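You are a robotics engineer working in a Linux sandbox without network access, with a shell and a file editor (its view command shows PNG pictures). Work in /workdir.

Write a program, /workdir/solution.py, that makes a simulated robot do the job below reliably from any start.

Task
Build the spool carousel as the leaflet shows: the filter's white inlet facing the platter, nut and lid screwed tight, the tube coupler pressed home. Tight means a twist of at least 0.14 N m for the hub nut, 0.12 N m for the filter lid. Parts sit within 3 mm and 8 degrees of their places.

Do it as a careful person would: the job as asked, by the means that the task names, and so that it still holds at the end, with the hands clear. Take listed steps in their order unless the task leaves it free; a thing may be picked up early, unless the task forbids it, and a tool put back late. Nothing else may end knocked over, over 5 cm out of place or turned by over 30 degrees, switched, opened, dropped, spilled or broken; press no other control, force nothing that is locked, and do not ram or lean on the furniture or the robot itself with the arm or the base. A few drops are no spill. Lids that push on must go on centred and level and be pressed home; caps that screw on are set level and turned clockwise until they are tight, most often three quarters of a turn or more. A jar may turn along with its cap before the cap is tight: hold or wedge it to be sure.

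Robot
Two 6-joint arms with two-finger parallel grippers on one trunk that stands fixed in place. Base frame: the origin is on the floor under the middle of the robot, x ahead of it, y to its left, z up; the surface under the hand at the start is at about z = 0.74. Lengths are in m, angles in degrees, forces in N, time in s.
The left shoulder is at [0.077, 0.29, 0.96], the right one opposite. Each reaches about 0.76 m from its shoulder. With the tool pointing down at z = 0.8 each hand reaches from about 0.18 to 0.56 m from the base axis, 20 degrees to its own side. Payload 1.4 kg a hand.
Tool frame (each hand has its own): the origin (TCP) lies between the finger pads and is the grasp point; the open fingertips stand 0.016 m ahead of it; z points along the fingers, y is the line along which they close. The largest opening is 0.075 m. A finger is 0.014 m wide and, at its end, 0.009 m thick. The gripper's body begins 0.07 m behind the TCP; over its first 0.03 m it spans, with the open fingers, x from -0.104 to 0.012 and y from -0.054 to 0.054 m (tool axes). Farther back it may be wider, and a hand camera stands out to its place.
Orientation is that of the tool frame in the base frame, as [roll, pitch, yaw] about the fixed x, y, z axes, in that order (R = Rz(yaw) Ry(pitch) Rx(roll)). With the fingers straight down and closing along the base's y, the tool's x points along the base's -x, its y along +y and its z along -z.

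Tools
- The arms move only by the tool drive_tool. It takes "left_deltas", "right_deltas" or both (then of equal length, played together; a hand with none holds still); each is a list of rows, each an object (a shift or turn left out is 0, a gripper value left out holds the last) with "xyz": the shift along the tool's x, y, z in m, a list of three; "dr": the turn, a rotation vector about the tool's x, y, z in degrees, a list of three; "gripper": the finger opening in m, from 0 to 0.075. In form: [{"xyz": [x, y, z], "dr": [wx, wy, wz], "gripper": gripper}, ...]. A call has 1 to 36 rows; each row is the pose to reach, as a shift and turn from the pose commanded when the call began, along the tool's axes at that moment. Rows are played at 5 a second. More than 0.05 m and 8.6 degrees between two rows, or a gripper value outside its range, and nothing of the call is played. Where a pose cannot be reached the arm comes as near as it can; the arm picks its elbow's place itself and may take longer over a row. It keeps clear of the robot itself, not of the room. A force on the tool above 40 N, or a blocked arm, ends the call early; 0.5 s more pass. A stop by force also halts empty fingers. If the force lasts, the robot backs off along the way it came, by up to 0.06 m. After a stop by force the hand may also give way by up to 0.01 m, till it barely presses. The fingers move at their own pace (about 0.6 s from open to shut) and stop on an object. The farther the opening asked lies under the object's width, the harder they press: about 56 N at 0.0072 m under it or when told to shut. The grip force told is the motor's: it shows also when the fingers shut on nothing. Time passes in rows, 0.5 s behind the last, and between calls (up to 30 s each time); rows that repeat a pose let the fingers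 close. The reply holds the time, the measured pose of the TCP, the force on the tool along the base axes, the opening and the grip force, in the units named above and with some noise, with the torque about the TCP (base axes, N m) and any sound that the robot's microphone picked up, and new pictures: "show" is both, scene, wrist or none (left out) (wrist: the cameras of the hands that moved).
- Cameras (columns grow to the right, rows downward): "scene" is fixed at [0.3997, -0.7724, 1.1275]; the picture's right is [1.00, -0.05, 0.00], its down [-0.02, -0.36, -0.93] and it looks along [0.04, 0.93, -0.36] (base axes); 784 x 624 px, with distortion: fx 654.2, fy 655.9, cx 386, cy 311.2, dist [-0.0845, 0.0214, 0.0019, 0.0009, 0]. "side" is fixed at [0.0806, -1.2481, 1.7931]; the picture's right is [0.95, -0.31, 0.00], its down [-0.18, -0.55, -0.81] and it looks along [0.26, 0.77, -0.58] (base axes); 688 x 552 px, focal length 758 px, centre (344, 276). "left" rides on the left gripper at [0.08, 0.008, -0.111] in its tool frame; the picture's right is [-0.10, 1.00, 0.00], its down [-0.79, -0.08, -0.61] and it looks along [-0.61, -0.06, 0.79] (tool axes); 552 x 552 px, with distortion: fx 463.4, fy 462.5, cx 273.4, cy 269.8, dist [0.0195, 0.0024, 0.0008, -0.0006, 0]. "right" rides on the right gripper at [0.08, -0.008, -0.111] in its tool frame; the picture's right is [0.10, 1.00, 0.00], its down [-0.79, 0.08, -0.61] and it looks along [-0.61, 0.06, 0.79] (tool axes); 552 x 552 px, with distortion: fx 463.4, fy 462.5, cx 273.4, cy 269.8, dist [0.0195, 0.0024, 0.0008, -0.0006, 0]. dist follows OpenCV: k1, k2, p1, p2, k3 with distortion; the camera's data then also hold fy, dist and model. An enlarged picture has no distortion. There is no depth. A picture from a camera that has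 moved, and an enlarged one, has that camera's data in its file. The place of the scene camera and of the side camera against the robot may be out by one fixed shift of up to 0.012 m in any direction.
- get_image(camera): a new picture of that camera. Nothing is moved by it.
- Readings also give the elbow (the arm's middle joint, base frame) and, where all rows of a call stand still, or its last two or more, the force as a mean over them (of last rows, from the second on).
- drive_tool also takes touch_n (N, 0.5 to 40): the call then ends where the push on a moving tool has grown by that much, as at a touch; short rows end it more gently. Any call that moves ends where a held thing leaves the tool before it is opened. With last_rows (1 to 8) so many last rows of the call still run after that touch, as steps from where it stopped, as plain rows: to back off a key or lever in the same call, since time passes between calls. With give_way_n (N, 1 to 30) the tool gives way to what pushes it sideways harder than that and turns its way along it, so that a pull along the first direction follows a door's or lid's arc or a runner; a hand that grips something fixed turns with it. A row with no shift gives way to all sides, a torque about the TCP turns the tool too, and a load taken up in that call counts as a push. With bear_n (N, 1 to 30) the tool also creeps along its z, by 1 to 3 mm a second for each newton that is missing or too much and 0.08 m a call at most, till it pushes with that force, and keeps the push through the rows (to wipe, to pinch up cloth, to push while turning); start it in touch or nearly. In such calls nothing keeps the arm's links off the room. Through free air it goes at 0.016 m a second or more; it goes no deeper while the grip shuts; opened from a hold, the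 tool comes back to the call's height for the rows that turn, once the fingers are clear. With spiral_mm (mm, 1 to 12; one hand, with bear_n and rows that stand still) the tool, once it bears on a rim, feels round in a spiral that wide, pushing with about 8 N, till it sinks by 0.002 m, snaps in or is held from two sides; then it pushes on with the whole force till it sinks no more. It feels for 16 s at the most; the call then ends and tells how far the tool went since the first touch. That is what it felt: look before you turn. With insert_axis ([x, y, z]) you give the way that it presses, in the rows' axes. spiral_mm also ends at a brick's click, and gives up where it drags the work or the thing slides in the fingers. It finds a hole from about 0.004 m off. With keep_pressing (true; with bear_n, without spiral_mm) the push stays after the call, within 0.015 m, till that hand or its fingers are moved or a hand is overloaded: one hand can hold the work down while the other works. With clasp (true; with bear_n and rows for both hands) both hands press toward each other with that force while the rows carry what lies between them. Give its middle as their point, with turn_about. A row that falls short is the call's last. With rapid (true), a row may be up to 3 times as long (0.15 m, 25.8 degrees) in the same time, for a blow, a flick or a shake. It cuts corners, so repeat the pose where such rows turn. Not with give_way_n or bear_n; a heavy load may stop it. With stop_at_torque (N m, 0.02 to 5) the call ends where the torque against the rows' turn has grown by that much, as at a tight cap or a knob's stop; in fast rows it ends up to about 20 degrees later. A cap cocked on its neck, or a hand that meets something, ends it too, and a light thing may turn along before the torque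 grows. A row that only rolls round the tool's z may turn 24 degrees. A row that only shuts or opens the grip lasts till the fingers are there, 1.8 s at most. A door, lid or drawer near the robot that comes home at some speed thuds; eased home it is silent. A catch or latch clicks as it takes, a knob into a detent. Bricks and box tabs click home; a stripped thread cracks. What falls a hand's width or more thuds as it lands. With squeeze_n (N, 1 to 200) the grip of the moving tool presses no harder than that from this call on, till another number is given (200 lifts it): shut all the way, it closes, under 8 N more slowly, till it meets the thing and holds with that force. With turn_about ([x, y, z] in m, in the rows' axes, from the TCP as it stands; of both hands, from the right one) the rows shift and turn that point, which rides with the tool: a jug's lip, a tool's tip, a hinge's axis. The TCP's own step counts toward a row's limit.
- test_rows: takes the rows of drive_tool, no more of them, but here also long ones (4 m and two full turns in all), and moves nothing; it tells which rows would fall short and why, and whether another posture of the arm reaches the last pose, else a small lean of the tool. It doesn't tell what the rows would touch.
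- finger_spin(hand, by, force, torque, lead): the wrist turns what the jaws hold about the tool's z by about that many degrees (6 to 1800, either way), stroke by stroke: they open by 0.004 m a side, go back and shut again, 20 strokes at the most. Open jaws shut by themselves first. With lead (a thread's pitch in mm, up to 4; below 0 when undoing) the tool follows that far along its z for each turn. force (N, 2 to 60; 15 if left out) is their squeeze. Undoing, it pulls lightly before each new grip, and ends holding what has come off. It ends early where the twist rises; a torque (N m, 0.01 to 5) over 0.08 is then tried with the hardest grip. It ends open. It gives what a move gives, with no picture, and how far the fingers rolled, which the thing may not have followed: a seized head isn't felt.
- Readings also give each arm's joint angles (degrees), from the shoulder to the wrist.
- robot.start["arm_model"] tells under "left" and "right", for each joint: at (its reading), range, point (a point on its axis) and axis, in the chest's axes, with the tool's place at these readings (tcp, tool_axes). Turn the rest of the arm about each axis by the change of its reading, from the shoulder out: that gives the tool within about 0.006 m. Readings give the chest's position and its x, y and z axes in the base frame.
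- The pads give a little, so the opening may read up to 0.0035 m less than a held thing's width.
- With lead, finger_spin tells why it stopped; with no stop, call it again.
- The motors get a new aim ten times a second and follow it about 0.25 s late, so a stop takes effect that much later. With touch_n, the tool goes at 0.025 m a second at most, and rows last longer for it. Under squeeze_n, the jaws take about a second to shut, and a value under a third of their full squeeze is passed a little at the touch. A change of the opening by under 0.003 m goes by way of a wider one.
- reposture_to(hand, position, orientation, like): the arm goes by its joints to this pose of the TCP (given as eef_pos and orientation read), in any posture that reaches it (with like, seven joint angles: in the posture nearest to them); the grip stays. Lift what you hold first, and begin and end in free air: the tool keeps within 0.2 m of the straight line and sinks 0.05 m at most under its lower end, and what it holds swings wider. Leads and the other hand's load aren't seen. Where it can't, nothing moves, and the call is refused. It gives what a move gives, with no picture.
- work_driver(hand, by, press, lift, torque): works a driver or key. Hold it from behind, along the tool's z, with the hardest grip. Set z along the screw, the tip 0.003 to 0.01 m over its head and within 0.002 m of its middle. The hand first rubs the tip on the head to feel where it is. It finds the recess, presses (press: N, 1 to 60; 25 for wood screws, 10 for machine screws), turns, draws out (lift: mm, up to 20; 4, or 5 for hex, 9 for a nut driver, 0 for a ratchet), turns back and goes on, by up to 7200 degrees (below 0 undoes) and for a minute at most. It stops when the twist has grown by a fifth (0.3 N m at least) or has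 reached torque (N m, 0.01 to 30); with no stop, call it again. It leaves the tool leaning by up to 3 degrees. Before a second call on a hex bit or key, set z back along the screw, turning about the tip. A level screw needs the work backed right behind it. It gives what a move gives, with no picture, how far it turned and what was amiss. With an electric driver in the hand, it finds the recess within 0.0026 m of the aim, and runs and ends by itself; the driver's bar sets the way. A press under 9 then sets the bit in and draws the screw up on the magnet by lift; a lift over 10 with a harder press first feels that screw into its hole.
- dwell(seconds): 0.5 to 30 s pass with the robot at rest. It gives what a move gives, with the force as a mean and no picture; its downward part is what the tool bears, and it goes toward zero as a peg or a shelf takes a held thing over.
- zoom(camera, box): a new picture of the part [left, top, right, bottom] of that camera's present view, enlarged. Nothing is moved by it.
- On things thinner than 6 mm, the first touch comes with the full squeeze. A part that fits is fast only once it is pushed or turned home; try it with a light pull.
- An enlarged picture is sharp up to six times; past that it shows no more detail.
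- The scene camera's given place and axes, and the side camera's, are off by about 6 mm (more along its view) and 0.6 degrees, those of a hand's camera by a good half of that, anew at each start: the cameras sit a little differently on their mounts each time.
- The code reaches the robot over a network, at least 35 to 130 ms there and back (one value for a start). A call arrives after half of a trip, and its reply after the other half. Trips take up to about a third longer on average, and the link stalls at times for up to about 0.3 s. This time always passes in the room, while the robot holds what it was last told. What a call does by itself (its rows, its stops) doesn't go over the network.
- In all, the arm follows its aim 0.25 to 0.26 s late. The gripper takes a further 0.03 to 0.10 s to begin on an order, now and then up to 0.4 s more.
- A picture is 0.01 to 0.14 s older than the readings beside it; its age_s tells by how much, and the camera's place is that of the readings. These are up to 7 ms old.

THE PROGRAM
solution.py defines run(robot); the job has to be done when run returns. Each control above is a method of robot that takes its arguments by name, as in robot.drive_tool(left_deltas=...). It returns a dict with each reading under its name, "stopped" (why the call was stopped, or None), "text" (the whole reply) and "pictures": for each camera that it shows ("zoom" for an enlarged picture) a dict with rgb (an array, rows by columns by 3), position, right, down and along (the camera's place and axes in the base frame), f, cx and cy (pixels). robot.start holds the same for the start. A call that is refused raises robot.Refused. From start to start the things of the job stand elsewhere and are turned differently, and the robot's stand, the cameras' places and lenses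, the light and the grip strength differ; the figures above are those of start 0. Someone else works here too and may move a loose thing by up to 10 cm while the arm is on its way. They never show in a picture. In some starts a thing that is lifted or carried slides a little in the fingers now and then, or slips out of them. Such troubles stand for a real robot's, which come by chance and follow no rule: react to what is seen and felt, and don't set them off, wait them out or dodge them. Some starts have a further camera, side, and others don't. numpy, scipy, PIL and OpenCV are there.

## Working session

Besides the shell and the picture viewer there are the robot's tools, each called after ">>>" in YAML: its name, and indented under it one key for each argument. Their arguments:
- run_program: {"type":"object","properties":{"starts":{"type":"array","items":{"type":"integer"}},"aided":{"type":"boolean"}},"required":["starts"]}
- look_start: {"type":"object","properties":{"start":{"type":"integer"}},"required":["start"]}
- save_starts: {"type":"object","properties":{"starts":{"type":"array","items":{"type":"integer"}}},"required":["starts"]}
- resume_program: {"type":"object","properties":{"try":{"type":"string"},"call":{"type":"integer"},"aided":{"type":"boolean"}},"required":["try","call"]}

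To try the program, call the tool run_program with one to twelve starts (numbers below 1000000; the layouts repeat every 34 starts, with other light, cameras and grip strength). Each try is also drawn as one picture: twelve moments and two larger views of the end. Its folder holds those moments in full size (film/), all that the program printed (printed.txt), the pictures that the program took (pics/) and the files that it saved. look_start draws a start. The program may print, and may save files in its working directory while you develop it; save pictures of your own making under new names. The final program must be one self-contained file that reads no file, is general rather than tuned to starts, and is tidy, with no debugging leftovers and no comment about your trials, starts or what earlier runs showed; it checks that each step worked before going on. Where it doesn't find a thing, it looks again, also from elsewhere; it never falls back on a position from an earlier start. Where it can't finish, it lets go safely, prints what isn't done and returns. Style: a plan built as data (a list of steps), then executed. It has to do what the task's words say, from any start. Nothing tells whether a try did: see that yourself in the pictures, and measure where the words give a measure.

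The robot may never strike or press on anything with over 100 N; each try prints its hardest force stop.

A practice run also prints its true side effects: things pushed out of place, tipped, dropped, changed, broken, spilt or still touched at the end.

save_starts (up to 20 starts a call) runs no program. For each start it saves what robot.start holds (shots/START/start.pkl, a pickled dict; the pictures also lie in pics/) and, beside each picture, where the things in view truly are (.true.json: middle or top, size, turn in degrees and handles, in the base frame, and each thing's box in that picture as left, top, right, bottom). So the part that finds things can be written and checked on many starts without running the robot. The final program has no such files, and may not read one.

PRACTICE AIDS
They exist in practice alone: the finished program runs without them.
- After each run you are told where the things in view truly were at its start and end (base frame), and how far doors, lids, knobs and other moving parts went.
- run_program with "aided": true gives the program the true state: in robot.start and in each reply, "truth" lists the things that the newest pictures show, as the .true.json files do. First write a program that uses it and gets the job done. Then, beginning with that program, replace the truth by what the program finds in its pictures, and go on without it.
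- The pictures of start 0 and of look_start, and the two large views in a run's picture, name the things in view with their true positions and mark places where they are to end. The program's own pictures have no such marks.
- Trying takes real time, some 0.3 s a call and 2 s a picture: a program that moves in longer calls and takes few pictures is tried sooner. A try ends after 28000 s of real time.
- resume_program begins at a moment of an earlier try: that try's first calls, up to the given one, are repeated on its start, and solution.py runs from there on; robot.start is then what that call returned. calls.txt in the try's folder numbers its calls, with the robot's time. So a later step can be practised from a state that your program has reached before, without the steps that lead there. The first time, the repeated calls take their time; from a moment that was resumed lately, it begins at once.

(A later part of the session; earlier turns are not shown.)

```bash
cd /workdir; cat src/f_calibration.py src/i_bench.py
```

```text
# ---------------------------------------------------------------------------------------------
# Calibration
# ---------------------------------------------------------------------------------------------

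def balance_white(arm, views):
    """Takes the bulk of the pictures, which show mostly the table, for the grey of level GREY."""
    pixels = np.vstack([v.rgb[:v.size[1] // 2:8, ::8].reshape(-1, 3) for v in views]).astype(float)
    pixels = pixels[(pixels.min(1) > 0.6 * np.median(pixels)) & (pixels.max(1) < 250)]
    level = pixels.mean(1, keepdims=True)
    arm.white = np.median(pixels / level, 0) * np.median(level) / GREY


def find_mount(arm, views):
    """Finds how the camera sits on the hand from the outline of the fingers in its pictures."""
    hand = Hand(np.mean([v.source[3] for v in views]))
    frames = [View(v.source[0], arm.told_camera) for v in views]
    hand.radius, best = 0.02, None
    for frame in frames:
        for depth in (-0.008, -0.004, 0, 0.004, 0.008):
            guess = slide(frame, hand, pose(p=arm.told_camera[:3, 2] * depth), 0.012)[0]
            fit = fit_edges([frame], hand, guess, [0.01] * 3 + [0.4 * DEG] * 3, start=2.5 * MM)
            if best is None or fit.share > best.share:
                best = fit
        if best.share > 0.85:
            break
    fit = fit_edges(frames, hand, best.pose, [0.01] * 3 + [0.3 * DEG] * 3, 1.5 * MM, prior=np.eye(4))
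    if fit.share < 0.5:
        raise Trouble(f'the {arm.name} camera does not show the fingers clearly')
    arm.mount = inv(fit.pose)


def lever(arm):
    """Turns a step about one point into the step of a point that lies at `arm` from it."""
    return np.block([[np.eye(3), np.cross(np.eye(3), arm).T], [np.zeros((3, 3)), np.eye(3)]])


def calibrate(arm, sightings, base, spread):
    """Fits an arm's errors to (view, fit) sightings of the base, which lies within `spread` of `base`.

    Gives the base's pose and by how many standard deviations each sighting misses it.
    """
    noise = np.diag([(0.3 * MM) ** 2] * 3 + [(0.08 * DEG) ** 2] * 3)
    facts = [(*view.source[1:3], inv(view.tool) @ fit.pose, np.linalg.inv(np.linalg.inv(fit.info + np.eye(6)) + noise))
             for view, fit in sightings]
    scales, x = np.r_[arm.SPREAD.ravel(), spread], np.zeros(36)
    for tolerance in (1e3, 1e3, 30, 10, 5, 3, 3, 3):
        info, pull, misses = np.eye(36), -x, []
        arm.adjust(arm.USUAL + (x * scales)[:30].reshape(5, 6))
        found = nudged(base, (x * scales)[30:])
        for q, slack, seen, weight in facts:
            angles = q + arm.deviation(q, slack)
            tool = arm.true.forward(angles)
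            miss, point = difference(found, tool @ seen), (tool @ seen)[:3, 3]
            joints = arm.true.jacobian(angles, point)
            J = np.hstack([joints, joints * arm.chain.gravity(q), -joints * slack, lever(point - arm.chain.shoulder),
                           lever(point - tool[:3, 3]) @ np.kron(np.eye(2), tool[:3, :3]), -np.eye(6)]) * scales
            misses.append(np.sqrt(miss @ weight @ miss / 6))
            weighted = J.T @ weight / (1 + (misses[-1] / tolerance) ** 2) ** 2
            info, pull = info + weighted @ J, pull + weighted @ miss
        x = x + np.linalg.solve(info, pull)
    return found, np.array(misses)


# ---------------------------------------------------------------------------------------------
# The bench: the arms, and what they have seen
# ---------------------------------------------------------------------------------------------

# Where the left hand goes to look over the table (x, y, z, yaw and pitch in degrees); the right one mirrors it.
SURVEY = [(0.22, 0.16, 0.95, 15, -20), (0.26, 0.08, 1.0, 30, 0), (0.26, 0.28, 1.0, 45, 0), (0.30, 0.28, 1.0, 75, 0),
          (0.50, 0.28, 0.95, 45, 10), (0.46, 0.28, 1.0, 15, 10), (0.46, 0.12, 0.95, -30, 10), (0.30, 0.16, 1.0, -60, 10)]
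# Until it has been seen, the table is taken to be covered with things, and with taller ones at the back.
UNSEEN = [(0.45, 0, 0, 0.3, 0.6, 0, 0.84), (0.88, 0, 0, 0.3, 0.6, 0, 0.93), (0.93, 0, 0, 0.3, 0.6, 0, 1.01)]
CLOSE_BY = [3 * MM, 3 * MM, 0.3 * MM, 0.3 * DEG, 0.3 * DEG, 10 * DEG]


class Bench:
    """Keeps the poses of the things that are known; `built` lists those that are in their places."""

    def __init__(self, robot, plan):
        self.arms = [Arm(robot, 'left', 1), Arm(robot, 'right', -1)]
        self.counts = Counter(['leaflet', 'tray'] + [step.kind for step in plan])
        self.things, self.built, self.mistakes = [], [], []
        self.clutter, self.wall, self.area = UNSEEN, 0.42, None
        self.working = None

    def all(self, kind):
        return [t for t in self.things if t.kind == kind]

    def loose(self, kind):
        return [t for t in self.all(kind) if t not in self.built]

    @property
    def base(self):
        return self.built[0]

    def besides(self, *things):
        return [t for t in self.things if t not in things]

    # Getting about

    def nearest_first(self, point):
        return sorted(self.arms, key=lambda arm: np.linalg.norm(point - arm.chain.shoulder))

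    def room(self, arm, *ignored):
        """What an arm must keep clear of."""
        side = arm.chain.side
        body = [(0.07, 0.3 * side, 0, 0, 0, 0.06, 1.1), (0.2, -0.33 * side, 0, 0.2, 0.08, 0, 1.4)]
        boxes = [box for t in self.besides(*ignored) if t.kind != 'leaflet'
                 for box in footprints(t.shape, t.pose) if box[-1] > TABLE + 7.5 * MM]
        return Room(boxes + body + self.clutter, next((t.pose for t in self.all('leaflet')), None), self.wall)

    def go(self, arm, T, grip=None, load=None, show=True):
        """Takes an arm to a pose, with the other one out of its way."""
        if self.working not in (None, arm):
            self.park(self.working)
        self.working = arm
        spheres = hull(max(arm.width, grip or 0))
        room = self.room(arm)
        if load:
            spheres, room = np.vstack([spheres, load.spheres]), self.room(arm, load.part)
        arm.follow(route(arm, T, room, spheres, 0.03 if load else 0.045), hold=2, grip=grip, show=show)

    def park(self, arm):
        self.working = None
        self.go(arm, tool_pose([0.27, 0.33 * arm.chain.side, 1.05], 0, 14 * DEG), show=False)
        self.working = None

    def tour(self, arm, poses):
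        """Pictures from those of some poses that an arm gets to."""
        views = []
        for T in poses:
            with suppress(Trouble):
                self.go(arm, T, WIDE_OPEN)
                views.append(arm.look())
        return views

    def survey(self, arm, variant=0):
        """Pictures of an arm's half of the table; each variant looks from somewhat different places."""
        side, shift = arm.chain.side, (-1) ** variant * min(variant, 1) * np.array([0.02, 0.04, 0, 12, 0])
        return self.tour(arm, [tool_pose([x, y * side, z], yaw * side * DEG, pitch * DEG)
                               for x, y, z, yaw, pitch in SURVEY + shift])

    def circle(self, arm, point, count, distances=(0.22, 0.28, 0.35)):
        """Poses, as different as may be, from which an arm sees a point."""
        poses = viewpoints(arm, point, self.room(arm), distances)
        angles = arm.true.inverse(poses)
        easy = (angles[:, 1] > -15 * DEG) & (abs(angles[:, 5]) < 85 * DEG)
        poses, angles = poses[easy], angles[easy] * [2, 1.5, 1.5, 1.5, 2.5, 0.7]
        chosen = [np.linalg.norm(angles - angles.mean(0), axis=1).argmin()] if len(poses) else []
        while 0 < len(chosen) < count:
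            chosen.append(np.linalg.norm(angles[:, None] - angles[chosen], axis=2).min(1).argmax())
        return poses[chosen[:1] + sorted(chosen[1:], key=lambda i: angles[i, 5])]

    def looks(self, arm, point, count, distances, load=None):
        """Pictures of a point, for as long as they are asked for: from where the hand is, then from round about."""
        yield arm.look()
        for T in self.circle(arm, point, count, distances):
            self.go(arm, T, load=load)
            yield arm.look()

    # Getting to know the table

    def prepare(self):
        """Looks the table over, calibrates both arms on the base and finds the parts."""
        for arm in self.arms:
            arm.anchor()
            self.park(arm)
        pictures, base = {arm: [] for arm in self.arms}, None
        for variant in range(3):
            for arm in self.arms:
                views = self.survey(arm, variant)
                balance_white(arm, views)
                find_mount(arm, views)
                pictures[arm] += [view.source for view in views]
            fits = [fit for arm in self.arms for source in pictures[arm] if (fit := find_base(arm.view(*source)))]
            if fits:
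                base = max(fits, key=lambda fit: (fit.share - 0.45) * fit.seen).pose
                break
        if base is None:
            raise Trouble('the base is not to be seen')
        base = pose(p=[*base[:2, 3], TABLE]) @ spin(heading(base))
        for arm, freedom in zip(self.arms[::-1], (1.0, 1e-4)):
            base = self.calibrate_on(arm, base, np.array([0.03, 0.03, 1e-5, 1e-5, 1e-5, 0.1]) * freedom + 1e-6)
        self.things = [Thing('base', base)]
        self.built = self.things[:]
        views = [arm.view(*source) for arm in self.arms for source in pictures[arm]]
        self.take_stock(views)
        for variant in (1, 2):
            if self.missing():
                views += [view for arm in self.arms[::-1] for view in self.survey(arm, variant)]
                self.take_stock(views[-2 * len(SURVEY):])
        if not self.all('leaflet'):
            raise Trouble('the leaflet is not to be seen')
        places = np.array([t.middle[:2] for t in self.things if t.kind != 'leaflet'])
        beyond = (0.45, places[:, 1].min() - 0.4, 0, 0.4, 0.3, 0, TABLE + 0.085)
        self.wall, self.clutter, self.area = find_wall(views), find_clutter(views, self.things) + [beyond], ConvexHull(places)

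    def calibrate_on(self, arm, base, spread):
        """Calibrates an arm on pictures of the base from all sides. Gives the base's pose."""
        shape = SHAPES['base']
        for distances in ((0.22, 0.28, 0.35), (0.25, 0.32), (0.24, 0.3, 0.38)):
            seen, misses = [], np.array([])
            for T in self.circle(arm, apply(base, [0.025, 0, 0]), 8, distances):
                for view in self.tour(arm, [T]):
                    fit = fit_edges([view], shape, slide(view, shape, base, 0.025)[0], [0.02] * 3 + [2 * DEG] * 3, 5 * MM)
                    fit = fit if fit.share > 0.6 else find_base(view)
                    if fit:
                        seen.append((view, fit))
                        found, misses = calibrate(arm, seen, base, spread)
                        base = found if misses[-1] < 3 else base
            log(arm.name, 'calibration', misses.round(1), np.array([f.share for _, f in seen]))  #DEV
            if (misses < 3).sum() >= max(5, len(misses) - 2):
                return found
            spread = np.array([0.03, 0.03, 1e-5, 1e-5, 1e-5, 0.1])
        raise Trouble(f'the {arm.name} arm could not be calibrated')

    def missing(self):
        return [kind for kind in KINDS if len(self.all(kind)) < self.counts[kind]]

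    def take_stock(self, views):
        """Searches pictures for whatever is missing. Mere glints, and places that have misled before, need a better score."""
        known = len(self.things)
        for kind in self.missing():
            for score, T in search(views, kind, self.things):
                thing = Thing(kind, T)
                doubts = (kind == 'ball') + sum(k == kind and np.linalg.norm(thing.middle - p) < 0.012 for k, p in self.mistakes)
                if doubts < 2 and score > 0.25 + 0.15 * doubts and kind in self.missing() and not taken(thing.middle, self.all(kind)):
                    self.things.append(thing)
                    log('found', kind, round(score, 2), T[:3, 3] / MM, 'lying' * int(T[2, 2] < 0.9))  #DEV
        for thing in reversed(self.things[known:]):
            if thing.kind == 'post' and thing.upright and self.all('tray'):
                thing.pose = raised(thing.pose, floor_under(thing.middle, self.things) - thing.pose[2, 3])
            if thing.kind in ('post', 'tray'):
                thing.pose = refine(views, thing, self.things)

    def lose(self, part):
        """Forgets a part that is not where it was thought to be, and looks for it."""
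        self.things.remove(part)
        self.mistakes.append((part.kind, part.middle))
        self.recover(part.kind, np.r_[part.middle[:2], TABLE])

    def recover(self, kind, point):
        """Looks for a part that has gone from a point: first round there, then all over the table."""
        arms, known = self.nearest_first(point), len(self.all(kind))
        self.take_stock(self.tour(arms[0], self.circle(arms[0], point, 3, (0.25, 0.3))))
        for variant, arm in product(range(3), arms):
            if len(self.all(kind)) == known:
                self.take_stock(self.survey(arm, variant))
        if len(self.all(kind)) == known:
            self.mistakes.clear()

    # Keeping track

    def shift(self, thing, T):
        """Takes a new pose for a thing; what is built moves with the base, and the balls with their cage."""
        for part in self.built[1:]:
            if thing is self.base or (thing.kind, part.kind) == ('cage', 'ball'):
                part.pose = T @ inv(thing.pose) @ part.pose
        thing.pose = T

    def track(self, view, thing, reach=0.014):
        """Brings a thing's pose up to date from a picture. Tells whether it was found near where it should be."""
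        others = self.besides(thing)
        if thing.kind == 'ball':
            near = [(score, T) for score, T in glints(view, others) if apart(T, thing.pose) < reach]
            score, T = max(near, key=lambda pair: pair[0], default=(0.0, None))
        else:
            score, T = best_guess(view, thing.kind, [thing.pose], others, reach)
        if score > 0.4:
            self.shift(thing, T)
        return score > 0.4

    def track_around(self, view, point):
        """Brings up to date what lies round a point and shows well in a picture, unless it is too tall or long to judge."""
        for thing in self.besides(*self.built):
            near = np.linalg.norm(thing.middle - point) < 0.1 + thing.shape.radius
            if near and thing.kind not in ('leaflet', 'tray', 'post') and view.shows(apply(thing.pose, thing.shape.dots)).mean() > 0.7:
                self.track(view, thing)

    def measure(self, arm, thing, guesses=None, spread=CLOSE_BY, reach=0.006, view=None):
        """Fits a thing to an enlarged picture. Gives the fit, or None if the thing isn't there."""
        view = view or arm.zoom(thing.middle, thing.shape.size + reach + 0.002)
        shape, guesses = thing.shape, guesses or [thing.pose]
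        others = in_the_way(view, shape, thing.pose, self.besides(thing))
        tried = [pair for T in guesses for turn in shape.turns for pair in slides(view, shape, T @ spin(turn), reach, others, 3)]
        fit = best_fit(view, shape, tried, spread, others)
        colours = likeness(view, thing.kind, fit.pose, others)
        show(view, f'{thing.kind} {fit.share:.2f} {colours:.2f}', [(shape, fit.pose, others)])  #DEV
        log('  measure', thing.kind, f'{fit.share:.2f} {colours:.2f} {fit.seen:.0f}', step_text(fit.pose, thing.pose))  #DEV
        return fit if fit.share > 0.3 and colours > 0.5 and fit.seen > 10 else None

    def locate(self, arm, part, reach):
        """Measures where a loose part is, and in which of its ways it lies. If it isn't there, it is looked for."""
        view, rests = arm.zoom(part.middle, part.shape.size + reach + 0.002), KINDS[part.kind].rests
        best = self.measure(arm, part, reach=reach, view=view)
        for rest in rests if len(rests) > 1 and (best is None or best.share < 0.85) else ():
            for score, T in sightings(view, part.kind, rest, self.besides(part)):
                fit = score > 0.2 and not taken(T[:3, 3], self.besides(part)) and self.measure(arm, part, [T], reach=0.003, view=view)
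                if fit and fit.share > (best.share + 0.08 if best else 0.5):
                    best = fit
        if best is None:
            self.lose(part)
            raise Trouble(f'the {part.kind} was not where it had been seen')
        part.pose = best.pose

    def scrutinize(self, part):
        """Takes a close look at a loose part."""
        for arm in self.nearest_first(part.middle):
            for view in self.tour(arm, self.circle(arm, part.middle, 1, (0.18, 0.22, 0.28))):
                self.track_around(view, part.middle)
                return self.locate(arm, part, 0.01)
        self.lose(part)
        raise Trouble(f'the {part.kind} cannot be seen from close by')
```

```bash
cd /workdir; cat src/d_vision.py src/g_finding.py
```

```text
# ---------------------------------------------------------------------------------------------
# Pictures
# ---------------------------------------------------------------------------------------------

GREY = 170
HUES = {'red': (350, 372), 'orange': (12, 33), 'yellow': (33, 62), 'green': (85, 145),
        'teal': (150, 190), 'blue': (198, 238), 'pink': (315, 350)}


class View:
    """A picture, its lens, the camera's pose, and the (shape, pose) pairs that hide things in it."""

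    def __init__(self, picture, place=None, blockers=(), white=(1, 1, 1)):
        self.rgb, self.blockers = np.asarray(picture['rgb']), list(blockers)
        self.focus = np.array([picture['f'], picture.get('fy', picture['f'])], float)
        self.centre = np.array([picture['cx'], picture['cy']], float)
        self.matrix = np.r_[np.c_[np.diag(self.focus), self.centre], [UP]]
        self.lens = np.array(picture.get('dist', np.zeros(5)), float)
        u, _, v = np.linalg.svd(np.array([picture['right'], picture['down'], picture['along']]).T)
        self.told = pose(u @ v, picture['position'])
        self.place = self.told if place is None else place
        self.image = 22 * np.sqrt(cv2.GaussianBlur((self.rgb / np.array(white)).astype(np.float32), (0, 0), 0.6))
        self.size = np.array(self.rgb.shape[1::-1])
        self.cache = {}

    @property
    def balanced(self):
        return np.square(self.image / 22)

    @property
    def enlarged(self):
        return self.focus[0] > 1.2 * self.size[0]

    @property
    def eye(self):
        return self.place[:3, 3]

    def project(self, points):
        local = (points - self.eye) @ self.place[:3, :3]
        x, y = (local[..., k] / np.maximum(local[..., 2], 1e-3) for k in (0, 1))
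        k1, k2, p1, p2, k3 = self.lens
        r2 = np.minimum(x * x + y * y, 2.0)
        gain = 1 + r2 * (k1 + r2 * (k2 + r2 * k3))
        bent = [x * gain + 2 * p1 * x * y + p2 * (r2 + 2 * x * x), y * gain + p1 * (r2 + 2 * y * y) + 2 * p2 * x * y]
        return np.stack(bent, -1) * self.focus + self.centre

    def ray(self, pixel):
        x, y = cv2.undistortPoints(np.array([[pixel]], float), self.matrix, self.lens)[0, 0]
        return self.place[:3, :3] @ [x, y, 1]

    def on_level(self, pixel, height):
        ray = self.ray(pixel)
        return self.eye + ray * (height - self.eye[2]) / min(ray[2], -1e-3)

    def pixel_size(self, point):
        return max((point - self.eye) @ self.place[:3, 2], 0.01) / self.focus[0]

    def shows(self, points, others=(), border=3):
        """Which points lie in the picture and are not hidden."""
        pixels = self.project(points)
        seen = ((pixels > border) & (pixels < self.size - 1 - border)).all(1)
        for shape, T in self.blockers + list(others):
            if seen.any():
                seen[seen] = ~shape.blocks((points[seen] - T[:3, 3]) @ T[:3, :3], (self.eye - T[:3, 3]) @ T[:3, :3])
        return seen

    def mask(self, colour):
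        """The pixels of a colour; 'dark' and 'pale' are the greys below and above the table's."""
        if not self.cache:
            hue, saturation, value = cv2.split(cv2.cvtColor(self.balanced, cv2.COLOR_RGB2HSV))
            grey = (saturation < 0.36) | (value < 30)
            level = max(np.percentile(value[grey], 75), 0.7 * GREY) if grey.any() else GREY
            coloured = (saturation > 0.3) & (value > 30)
            self.cache = {name: ((hue - low) % 360 < high - low) & coloured for name, (low, high) in HUES.items()}
            self.cache.update(dark=(grey & (value < 0.62 * level)), pale=grey & (value > 0.4 * level), steel=grey,
                              table=grey & (value > 0.62 * level), vivid=(saturation > 0.5) & (value > 70))
        return self.cache[colour]

    def share(self, colour, points, others=()):
        """The share of those points that the picture shows which have some colour."""
        u, v = self.project(points[self.shows(points, others)]).round().astype(int).T
        return self.mask(colour)[v, u].sum() / (len(u) + 1)

    def sample(self, image, pixels):
        pixels = pixels.astype(np.float32)
        return cv2.remap(image, pixels[..., 0], pixels[..., 1], cv2.INTER_LINEAR, borderMode=cv2.BORDER_REPLICATE)

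    def steps(self, pixels, normals, reach):
        """Offsets and strengths of the three sharpest steps along each normal."""
        along = np.arange(-reach - 1, reach + 1.01, 0.5)
        line = pixels[:, None] + normals[:, None] * along[:, None]
        aside = normals[:, None, ::-1] * [1.5, -1.5]
        profile = sum(self.sample(self.image, line + k * aside) for k in (-1, 0, 1)) / 3
        slope = np.linalg.norm(profile[:, 2:] - profile[:, :-2], axis=2) / 3 ** 0.5
        before, here, after = slope[:, :-2], slope[:, 1:-1], slope[:, 2:]
        peaks = np.where((here > before) & (here >= after), here, 0)
        offsets = along[2:-2] + 0.25 * (before - after) / np.minimum(before - 2 * here + after, -1e-6)
        best = np.argsort(-peaks, 1)[:, :3]
        return np.take_along_axis(offsets, best, 1), np.take_along_axis(peaks, best, 1)


def outline(view, shape, T, others=()):
    """The visible edges of a shape, in its own frame."""
    points, tangents, weights = shape.edges(apply(inv(T), view.eye))
    seen = view.shows(apply(T, points), others)
    return points[seen], tangents[seen], weights[seen]


def edge_pixels(view, T, points, tangents):
    pixels = view.project(apply(T, points))
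    return pixels, unit(view.project(apply(T, points + 1e-4 * tangents)) - pixels)[:, ::-1] * [1, -1]


def colour_share(view, shape, T, others=()):
    """The share of a shape's visible surface that has the right colour in the picture."""
    dots, colours = shape.skin(apply(inv(T), view.eye))
    dots = apply(T, dots)
    seen = view.shows(dots, others)
    (u, v), colours = view.project(dots[seen]).round().astype(int).T, colours[seen]
    return sum(view.mask(c)[v, u][colours == c].sum() for c in set(colours)) / (len(u) + 1)


def slides(view, shape, T, reach, others=(), count=1):
    """Slides a shape level by up to `reach`. Gives the (pose, score) of the places where its edges fit best."""
    points, tangents, weights = outline(view, shape, T, others)
    if len(points) < 12:
        return [(T, 0.0)]
    middle = apply(T, shape.middle)
    size = view.pixel_size(middle)
    cell, blur, faint = (max(reach / 25, 0.3 * MM), 0.6, 8) if view.enlarged else (max(reach / 14, 0.5 * MM), 0.8, 25)
    shrink = int(max(1, round(min(cell, shape.radius / 8) / size)))
    span = int(np.clip(reach / size / shrink, 2, 40))
    if ('slopes', shrink) not in view.cache:
        view.mask('dark')
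        small = cv2.resize(view.image, None, fx=1 / shrink, fy=1 / shrink, interpolation=cv2.INTER_AREA)
        dx, dy = (cv2.Sobel(cv2.GaussianBlur(small, (0, 0), blur), -1, *d) / 8 for d in ((1, 0), (0, 1)))
        turned = np.stack([(dx * dx - dy * dy).mean(2), (2 * dx * dy).mean(2)])
        view.cache['slopes', shrink] = np.pad(turned / (np.hypot(*turned) + faint), ((0, 0), (40, 42), (40, 42)))
    slopes = view.cache['slopes', shrink]
    every = 1 + len(points) // 200
    pixels, normals = edge_pixels(view, T, points[::every], tangents[::every])
    cells = ((pixels + 0.5) / shrink).astype(int) + 40 - span
    windows = np.lib.stride_tricks.sliding_window_view(slopes, (2 * span + 1,) * 2, (1, 2))[:, cells[:, 1], cells[:, 0]]
    doubled = np.stack([normals[:, 0] ** 2 - normals[:, 1] ** 2, 2 * normals.prod(1)]) * weights[::every]
    scores = np.einsum('cn,cnij->ij', doubled, windows) / (weights[::every].sum() + 6)
    peaks, found = np.argwhere(scores == cv2.dilate(scores, np.ones((3, 3), np.uint8))), []
    for row, column in peaks[np.argsort(-scores[tuple(peaks.T)])[:count]]:
        ray = view.ray(view.project(middle) + (np.array([column, row]) - span) * shrink)
        level = ray[2] < -0.3 * np.linalg.norm(ray)
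        depth = (middle[2] - view.eye[2]) / ray[2] if level else size * view.focus[0]
        found.append((shifted(T, view.eye + ray * depth - middle), scores[row, column]))
    return found


def slide(view, shape, T, reach, others=()):
    return slides(view, shape, T, reach, others)[0]


@dataclass
class Fit:
    """A pose found in pictures, with the information behind it and the share of its edges that were found."""
    pose: np.ndarray
    info: np.ndarray
    share: float
    seen: float


def fit_edges(views, shape, T, spread, start=2 * MM, others=(), prior=None):
    """Fits a shape's edges to pictures. `spread` is how far the pose may lie from `prior` (T if left out)."""
    prior = T if prior is None else prior
    stiffness = np.diag(1.0 / np.square(spread)) if np.ndim(spread) == 1 else np.linalg.inv(spread)
    for turn, scale in enumerate((1, 0.7, 0.5, 0.35, 0.2, 0.1, 0.05, 0, 0)):
        if turn % 3 == 0:
            outlines = [outline(view, shape, T, others) for view in views]
        info, pull, found, seen = np.zeros((6, 6)), np.zeros(6), 0.0, 0.0
        for view, (points, tangents, weights) in zip(views, outlines):
            if len(points) < 6:
                continue
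            size = view.pixel_size(apply(T, shape.middle))
            width = max(start * scale / size, 0.9, 0.2 * MM / size)
            pixels, normals = edge_pixels(view, T, points, tangents)
            offsets, strengths = view.steps(pixels, normals, np.ceil(2 * width))
            merit = np.where(strengths > 2, np.minimum(strengths, 15), 0) * np.exp(-0.5 * (offsets / width) ** 2)
            best = np.arange(len(points)), merit.argmax(1)
            miss, trust = offsets[best], np.clip((strengths[best] - 2) / 5, 0, 1)
            world = apply(T, points)
            local = apply(inv(view.place), world)
            across = np.c_[normals, -(normals * local[:, :2]).sum(1) / local[:, 2]] * view.focus[0] / local[:, 2:]
            across = across @ view.place[:3, :3].T
            J = np.c_[across, np.cross(world - T[:3, 3], across)]
            weight = weights * trust / (1 + (miss / (0.45 * width)) ** 2) ** 2 * min(1, 50 / weights.sum())
            weight = weight / (0.35 * width) ** 2
            info += J.T @ (J * weight[:, None])
            pull += J.T @ (weight * miss)
            found += (weights * trust * (abs(miss) < 0.8 * width)).sum()
            seen += weights.sum()
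        T = nudged(T, np.linalg.solve(info + stiffness, pull + stiffness @ difference(prior, T)))
    return Fit(T, info, found / (seen + 1e-9), seen)


def best_fit(view, shape, tried, spread, others=(), prior=None):
    """Fits a shape from the most promising of some (pose, score) pairs."""
    fits = []
    for T, _ in sorted(tried, key=lambda pair: -pair[1])[:4]:
        fits.append(fit_edges([view], shape, T, spread, 1.5 * MM, others, prior))
        if fits[-1].share > 0.8:
            break
    return max(fits, key=lambda fit: fit.share)


# ---------------------------------------------------------------------------------------------
# Finding things
# ---------------------------------------------------------------------------------------------

BENCH = ((0.12, 0.80), (-0.58, 0.58))
FARTHEST = 0.55
ON_THE_LEVEL = [0.01, 0.01, 1e-6, 1e-5, 1e-5, 20 * DEG]


@dataclass(eq=False)
class Thing:
    """Something on the table; `wound` is how many degrees it has been screwed on, `fast` that it is tight or snapped in."""
    kind: str
    pose: np.ndarray
    wound: float = 0.0
    fast: bool = False

    @property
    def shape(self):
        return SHAPES[self.kind]

    @property
    def middle(self):
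        return apply(self.pose, self.shape.middle)

    @property
    def top(self):
        return apply(self.pose, self.shape.corners)[:, 2].max()

    @property
    def upright(self):
        return self.pose[2, 2] > 0.9


def models(things, without=None):
    return [(t.shape, t.pose) for t in things if t is not without]


def on_bench(point):
    return all(low < value < high for value, (low, high) in zip(point, BENCH))


def level_grid(step, height=TABLE, bounds=BENCH):
    x, y = np.meshgrid(*(np.arange(*b, step) for b in bounds), indexing='ij')
    return np.stack([x, y, np.full_like(x, height)], -1)


def blobs(view, colour, height, areas):
    """Where patches of a colour lie, taken to be at `height`, with an area in the given range."""
    mask = cv2.morphologyEx(view.mask(colour).astype(np.uint8), cv2.MORPH_CLOSE, np.ones((5, 5), np.uint8))
    _, _, stats, centres = cv2.connectedComponentsWithStats(mask)
    found = []
    for area, centre in zip(stats[1:, cv2.CC_STAT_AREA], centres[1:]):
        if area >= 8:
            point = view.on_level(centre, height)
            if areas[0] < area * view.pixel_size(point) ** 2 < areas[1] and on_bench(point):
                found.append(point)
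    return found


def spots(view, spot, height):
    """Where a disc is brighter (or darker) than every part of a ring round it, and by how much."""
    cell, (x0, x1), (y0, y1) = min(spot.disc / 2, 2.5), *BENCH
    ground = np.array([[0, cell * MM, x0], [cell * MM, 0, y0], [0, 0, height]]) - np.outer(view.eye, UP)
    onto = view.matrix @ view.place[:3, :3].T @ ground
    size = int((y1 - y0) / MM / cell), int((x1 - x0) / MM / cell)
    inner, outer = (cv2.warpPerspective(pick(spot.sign * view.image, 2), onto, size, flags=cv2.INTER_LINEAR | cv2.WARP_INVERSE_MAP,
                                        borderValue=border) for pick, border in ((np.min, -999), (np.max, 0)))
    reach = round(spot.ring / cell)
    ring = cv2.circle(np.zeros((2 * reach + 1,) * 2, np.uint8), (reach, reach), reach, 1)
    contrast = cv2.blur(inner, (int(1.5 * spot.disc / cell) | 1,) * 2) - cv2.dilate(cv2.blur(outer, (3, 3)), ring)
    rows, columns = np.nonzero((contrast > spot.least) & (contrast == cv2.dilate(contrast, np.ones_like(ring))))
    pixels = np.c_[columns, rows, np.ones(len(rows))] @ onto.T
    return [(view.on_level(pixel[:2] / pixel[2], height), strength)
            for pixel, strength in zip(pixels, contrast[rows, columns]) if 0 < pixel[2] < FARTHEST]


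def floor_under(point, things):
    """The height of the table, or of a plate that lies above it, under a point."""
    heights = [TABLE]
    for thing in things:
        if thing.kind in ('base', 'tray', 'platter'):
            corners, local = thing.shape.solids[0].corners(), apply(inv(thing.pose), point)
            inside = ((local > corners.min(0)) & (local < corners.max(0)))[:2].all()
            if inside and (thing.kind != 'platter' or 0.017 < np.hypot(*local[:2]) < thing.shape.radius):
                heights.append(thing.pose[2, 3] + corners[:, 2].max())
    return max(heights)


def hints(view, kind, rest, things):
    """For each hint in a picture of a part that lies in the manner of `rest`: the poses that it may have."""
    shape, cue = SHAPES[kind], KINDS[kind].cue
    if kind == 'tray':
        held = [(TRAY_SEATS[t.kind][:3, 3], t.pose[:3, 3]) for t in things if t.kind in TRAY_SEATS]
        pairs = [(seat, point, bearing(other - point) - bearing(other_seat - seat))
                 for (seat, point), (other_seat, other) in combinations(held, 2)
                 if abs(np.linalg.norm((other - point)[:2]) - np.linalg.norm(other_seat - seat)) < 0.02]
        return [[pose(p=[*point[:2], TABLE]) @ spin(angle + turn * DEG) @ pose(p=[*-seat[:2], 0]) for turn in range(-8, 9, 4)]
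                for seat, point, angle in pairs[:1]]
    if isinstance(cue, Spot):
        mark = apply(rest, UP * cue.height * MM)
        points = [point for point, _ in spots(view, cue, TABLE + mark[2])]
    else:
        coloured = shape.colours == cue
        mark, area = apply(rest, shape.dots[coloured].mean(0)), shape.area * coloured.mean()
        points = blobs(view, cue, TABLE + mark[2], (0.05 * area, 0.75 * area))
    period = shape.period if rest[2, 2] > 0.9 else np.pi if len(shape.solids) == 1 else 2 * np.pi
    turns = np.arange(-16, 17, 4) * DEG if kind == 'leaflet' else np.arange(1e-6, period + 2e-6, min(period / 2, 0.006 / shape.size) or 1)
    found = []
    for point in points:
        floor = TABLE if kind in TRAY_SEATS and rest is KINDS[kind].rests[0] else floor_under(point, things)
        point = view.on_level(view.project(point), floor + mark[2])
        if view.shows(point[None] + UP * 0.002, models(things)).all():
            found.append([pose(p=[*point[:2], floor]) @ spin(turn) @ pose(p=[*-mark[:2], 0]) @ rest for turn in turns])
    return found


def in_the_way(view, shape, T, things):
    """The models of those things that may hide some of a shape, or of what is just round it."""
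    sight = apply(T, shape.middle) - view.eye
    return models(t for t in things for aside in [t.middle - view.eye]
                  if aside @ aside - (aside @ unit(sight)) ** 2 < (t.shape.size + shape.size + 0.015) ** 2)


def spill(view, shape, T, colour, others):
    """The share of the ground just round a shape that has the shape's colour."""
    middle = apply(T, shape.middle)
    reach = np.linalg.norm((apply(T, shape.corners) - middle)[:, :2], axis=1).max()
    ring = middle + polar(reach + 5 * MM, np.arange(24) * 15 * DEG, 0.0)
    return view.share(colour, ring, others + [(shape, T)])


def best_guess(view, kind, guesses, things, reach=0.012):
    """The (score, pose) of the best of some guesses at a part's pose. A true find scores about 0.6."""
    shape, cue = SHAPES[kind], KINDS[kind].cue
    others = in_the_way(view, shape, guesses[0], things)
    if cue in HUES and kind != 'leaflet' and spill(view, shape, guesses[0], cue, others) > 0.3:
        return 0.0, guesses[0]
    shares = np.array([colour_share(view, shape, T, others) for T in guesses[::4]]).repeat(4)
    tried = [slide(view, shape, T, reach, others) for T, share in zip(guesses, shares) if share > max(0.3, 0.6 * shares.max())]
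    T, edges = max(tried, key=lambda pair: pair[1] * (0.5 + colour_share(view, shape, pair[0], others)), default=(guesses[0], 0.0))
    if edges > 0.3:
        T = fit_edges([view], shape, T, ON_THE_LEVEL, 3 * MM, others).pose
        edges = slide(view, shape, T, 0, others)[1]
    return edges * colour_share(view, shape, T, others), T


def glints(view, things):
    """The (score, pose) of each likely ball in a picture. From afar its outline is too faint to go by."""
    glint, found, circle = KINDS['ball'].cue, [], polar(1.0, np.arange(16) * 22.5 * DEG, 0.0)
    for point, contrast in spots(view, glint, TABLE + glint.height * MM):
        floor = floor_under(point, things)
        point = view.on_level(view.project(point), floor + glint.height * MM)
        T = pose(p=[*point[:2], floor])
        others = in_the_way(view, SHAPES['ball'], T, things)
        if view.shows(np.r_[[point], point + 0.002 * circle], others).all() and view.share('steel', point + 0.006 * circle, others) > 0.75:
            found.append((min(contrast / 55, 1) * min(0.3 + view.share('table', point + 0.022 * circle, others), 1), T))
    return found


def likeness(view, kind, T, others):
    """How much a part's surface looks as it should in an enlarged picture, from 0 to 1. A ball's is mottled."""
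    if kind != 'ball':
        return colour_share(view, SHAPES[kind], T, others)
    count, facing = np.arange(150), view.place[:3, :3].T
    points = polar(np.sqrt(count / 150) * 6 * MM, count * 2.4, 0.0)[:, None] + polar(0.25 * MM, np.arange(6) * 60 * DEG, 0.0)
    patches = view.sample(view.image, view.project(apply(T, SHAPES[kind].middle) + points @ facing))
    return min(np.median(patches.std(1).mean(1)) / 7.8, 1)


def sightings(view, kind, rest, things):
    if kind == 'ball':
        return glints(view, things)
    return [best_guess(view, kind, guesses, things) for guesses in hints(view, kind, rest, things)]


def taken(point, things):
    """Whether a part is already known to lie at a point. On a wide one that is built in, another may have fallen."""
    return any(np.linalg.norm((t.middle - point)[:2]) < min(t.shape.radius, 0.02 if t.pose[2, 3] > TABLE + 0.004 else 1) + 0.004
               for t in things if t.kind not in ('base', 'tray', 'leaflet'))


def search(views, kind, things):
    """The (score, pose) of each place at which the pictures agree on a part of some kind, the best first."""
    shape, found = SHAPES[kind], []
    for rest in KINDS[kind].rests:
        marks = [(score, T, view) for view in views for score, T in sightings(view, kind, rest, things) if score > 0.15]
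        marks = [mark for mark in marks if not taken(apply(mark[1], shape.middle), things)]
        marks.sort(key=lambda mark: -mark[0] / mark[2].pixel_size(mark[1][:3, 3]) ** 0.5)
        while marks:
            _, T, best = marks[0]
            near = [np.linalg.norm(apply(mark[1], shape.middle) - apply(T, shape.middle)) < 0.014 for mark in marks]
            scores = {view: score for score, _, view in reversed([m for m, n in zip(marks, near) if n])}
            marks = [m for m, n in zip(marks, near) if not n]
            dots, limit = apply(T, shape.dots[::10]), min(1.6 * best.pixel_size(T[:3, 3]), FARTHEST / best.focus[0])
            for view in views:
                if view.pixel_size(T[:3, 3]) < limit and view.shows(dots, in_the_way(view, shape, T, things)).mean() > 0.9:
                    scores.setdefault(view, 0.0)
            found.append((np.mean(sorted(scores.values())[-3:]) * (1 - 0.1 / len(scores)) * (1 if rest[2, 2] > 0.9 or kind == 'felt' else 0.7), T))
        if kind != 'felt' and any(score > 0.55 for score, _ in found):
            break
    return sorted(found, key=lambda pair: -pair[0])


def refine(views, thing, things):
    """A thing's pose from the nearest few pictures together; one alone misjudges how far off a tall or long thing is."""
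    shape, others, dots = thing.shape, models(things, thing), apply(thing.pose, thing.shape.dots[::10])
    near = sorted((view for view in views if view.shows(dots).mean() > 0.6), key=lambda view: view.pixel_size(thing.middle))[:4]
    guesses = [thing.pose] + [slide(view, shape, thing.pose, 0.015, others)[0] for view in near]
    return max((fit_edges(near, shape, T, ON_THE_LEVEL, 3 * MM, others) for T in guesses), key=lambda fit: fit.share).pose


def find_base(view, others=lambda T: ()):
    """Searches a picture for the base by its orange socket, allowing for an uncalibrated camera."""
    shape, best = SHAPES['base'], None
    loose = [0.03] * 3 + [4 * DEG] * 3
    for point in blobs(view, 'orange', TABLE + 0.016, (120e-6, 1400e-6)):
        guesses = [pose(rot(UP * a), [*point[:2], TABLE]) @ at(-120) for a in np.arange(0, 360, 7.5) * DEG]
        shares = [colour_share(view, shape, T, others(T)) for T in guesses]
        for i in np.argsort(shares)[::-1][:3]:
            if shares[i] > 0.55:
                T = slide(view, shape, guesses[i], 0.012, others(guesses[i]))[0]
                for start in (10 * MM, 3 * MM):
                    fit = fit_edges([view], shape, T, loose, start, others(T))
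                    T = fit.pose
                if fit.share > 0.55 and fit.seen > 120 and (best is None or fit.share > best.share):
                    best = fit
    return best


def find_wall(views):
    """How far to the left the table's grey gives way to the wall's warmer tint."""
    grid = level_grid(0.004, bounds=((0.32, 0.72), (0.34, 0.70)))[::3]
    rise, count = np.zeros(grid.shape[1] - 8), np.zeros(grid.shape[1] - 8)
    for view in views:
        red, _, blue = np.moveaxis(view.sample(view.image, view.project(grid)), -1, 0)
        tint = np.where(view.shows(grid.reshape(-1, 3)).reshape(red.shape), (red - blue) / (red + blue + 1), np.nan)
        steps = np.clip(tint[:, 8:] - tint[:, :-8], -0.02, 0.02)
        rise, count = rise + np.nansum(steps, 0), count + np.isfinite(steps).sum(0)
    return grid[0, np.convolve(rise / (count + 5), np.ones(7), 'same').argmax() + 4, 1]


def find_clutter(views, things):
    """Boxes round the coloured things that are not of the kit."""
    cells = level_grid(0.005, TABLE + 0.01)
    votes = np.zeros(cells.shape[:2])
    for view in views:
        pixels = view.project(cells)
        inside = ((pixels > 0) & (pixels < view.size - 1)).all(-1)
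        u, v = pixels[inside].round().astype(int).T
        votes[inside] += view.mask('vivid')[v, u] - 1.0 * view.mask('table')[v, u]
    known = Room([box for t in things for box in footprints(t.shape, t.pose)], wall=1.0).distance(cells - UP * 0.009)
    count, labels = cv2.connectedComponents(((votes > 0) & (known > 0.015)).astype(np.uint8))
    patches = [cells[labels == k][:, :2].astype(np.float32) for k in range(1, count)]
    return [(*centre, angle * DEG, size[0] / 2, size[1] / 2, 0.005, TABLE + 0.03)
            for centre, size, angle in (cv2.minAreaRect(patch) for patch in patches if len(patch) >= 4)]
```

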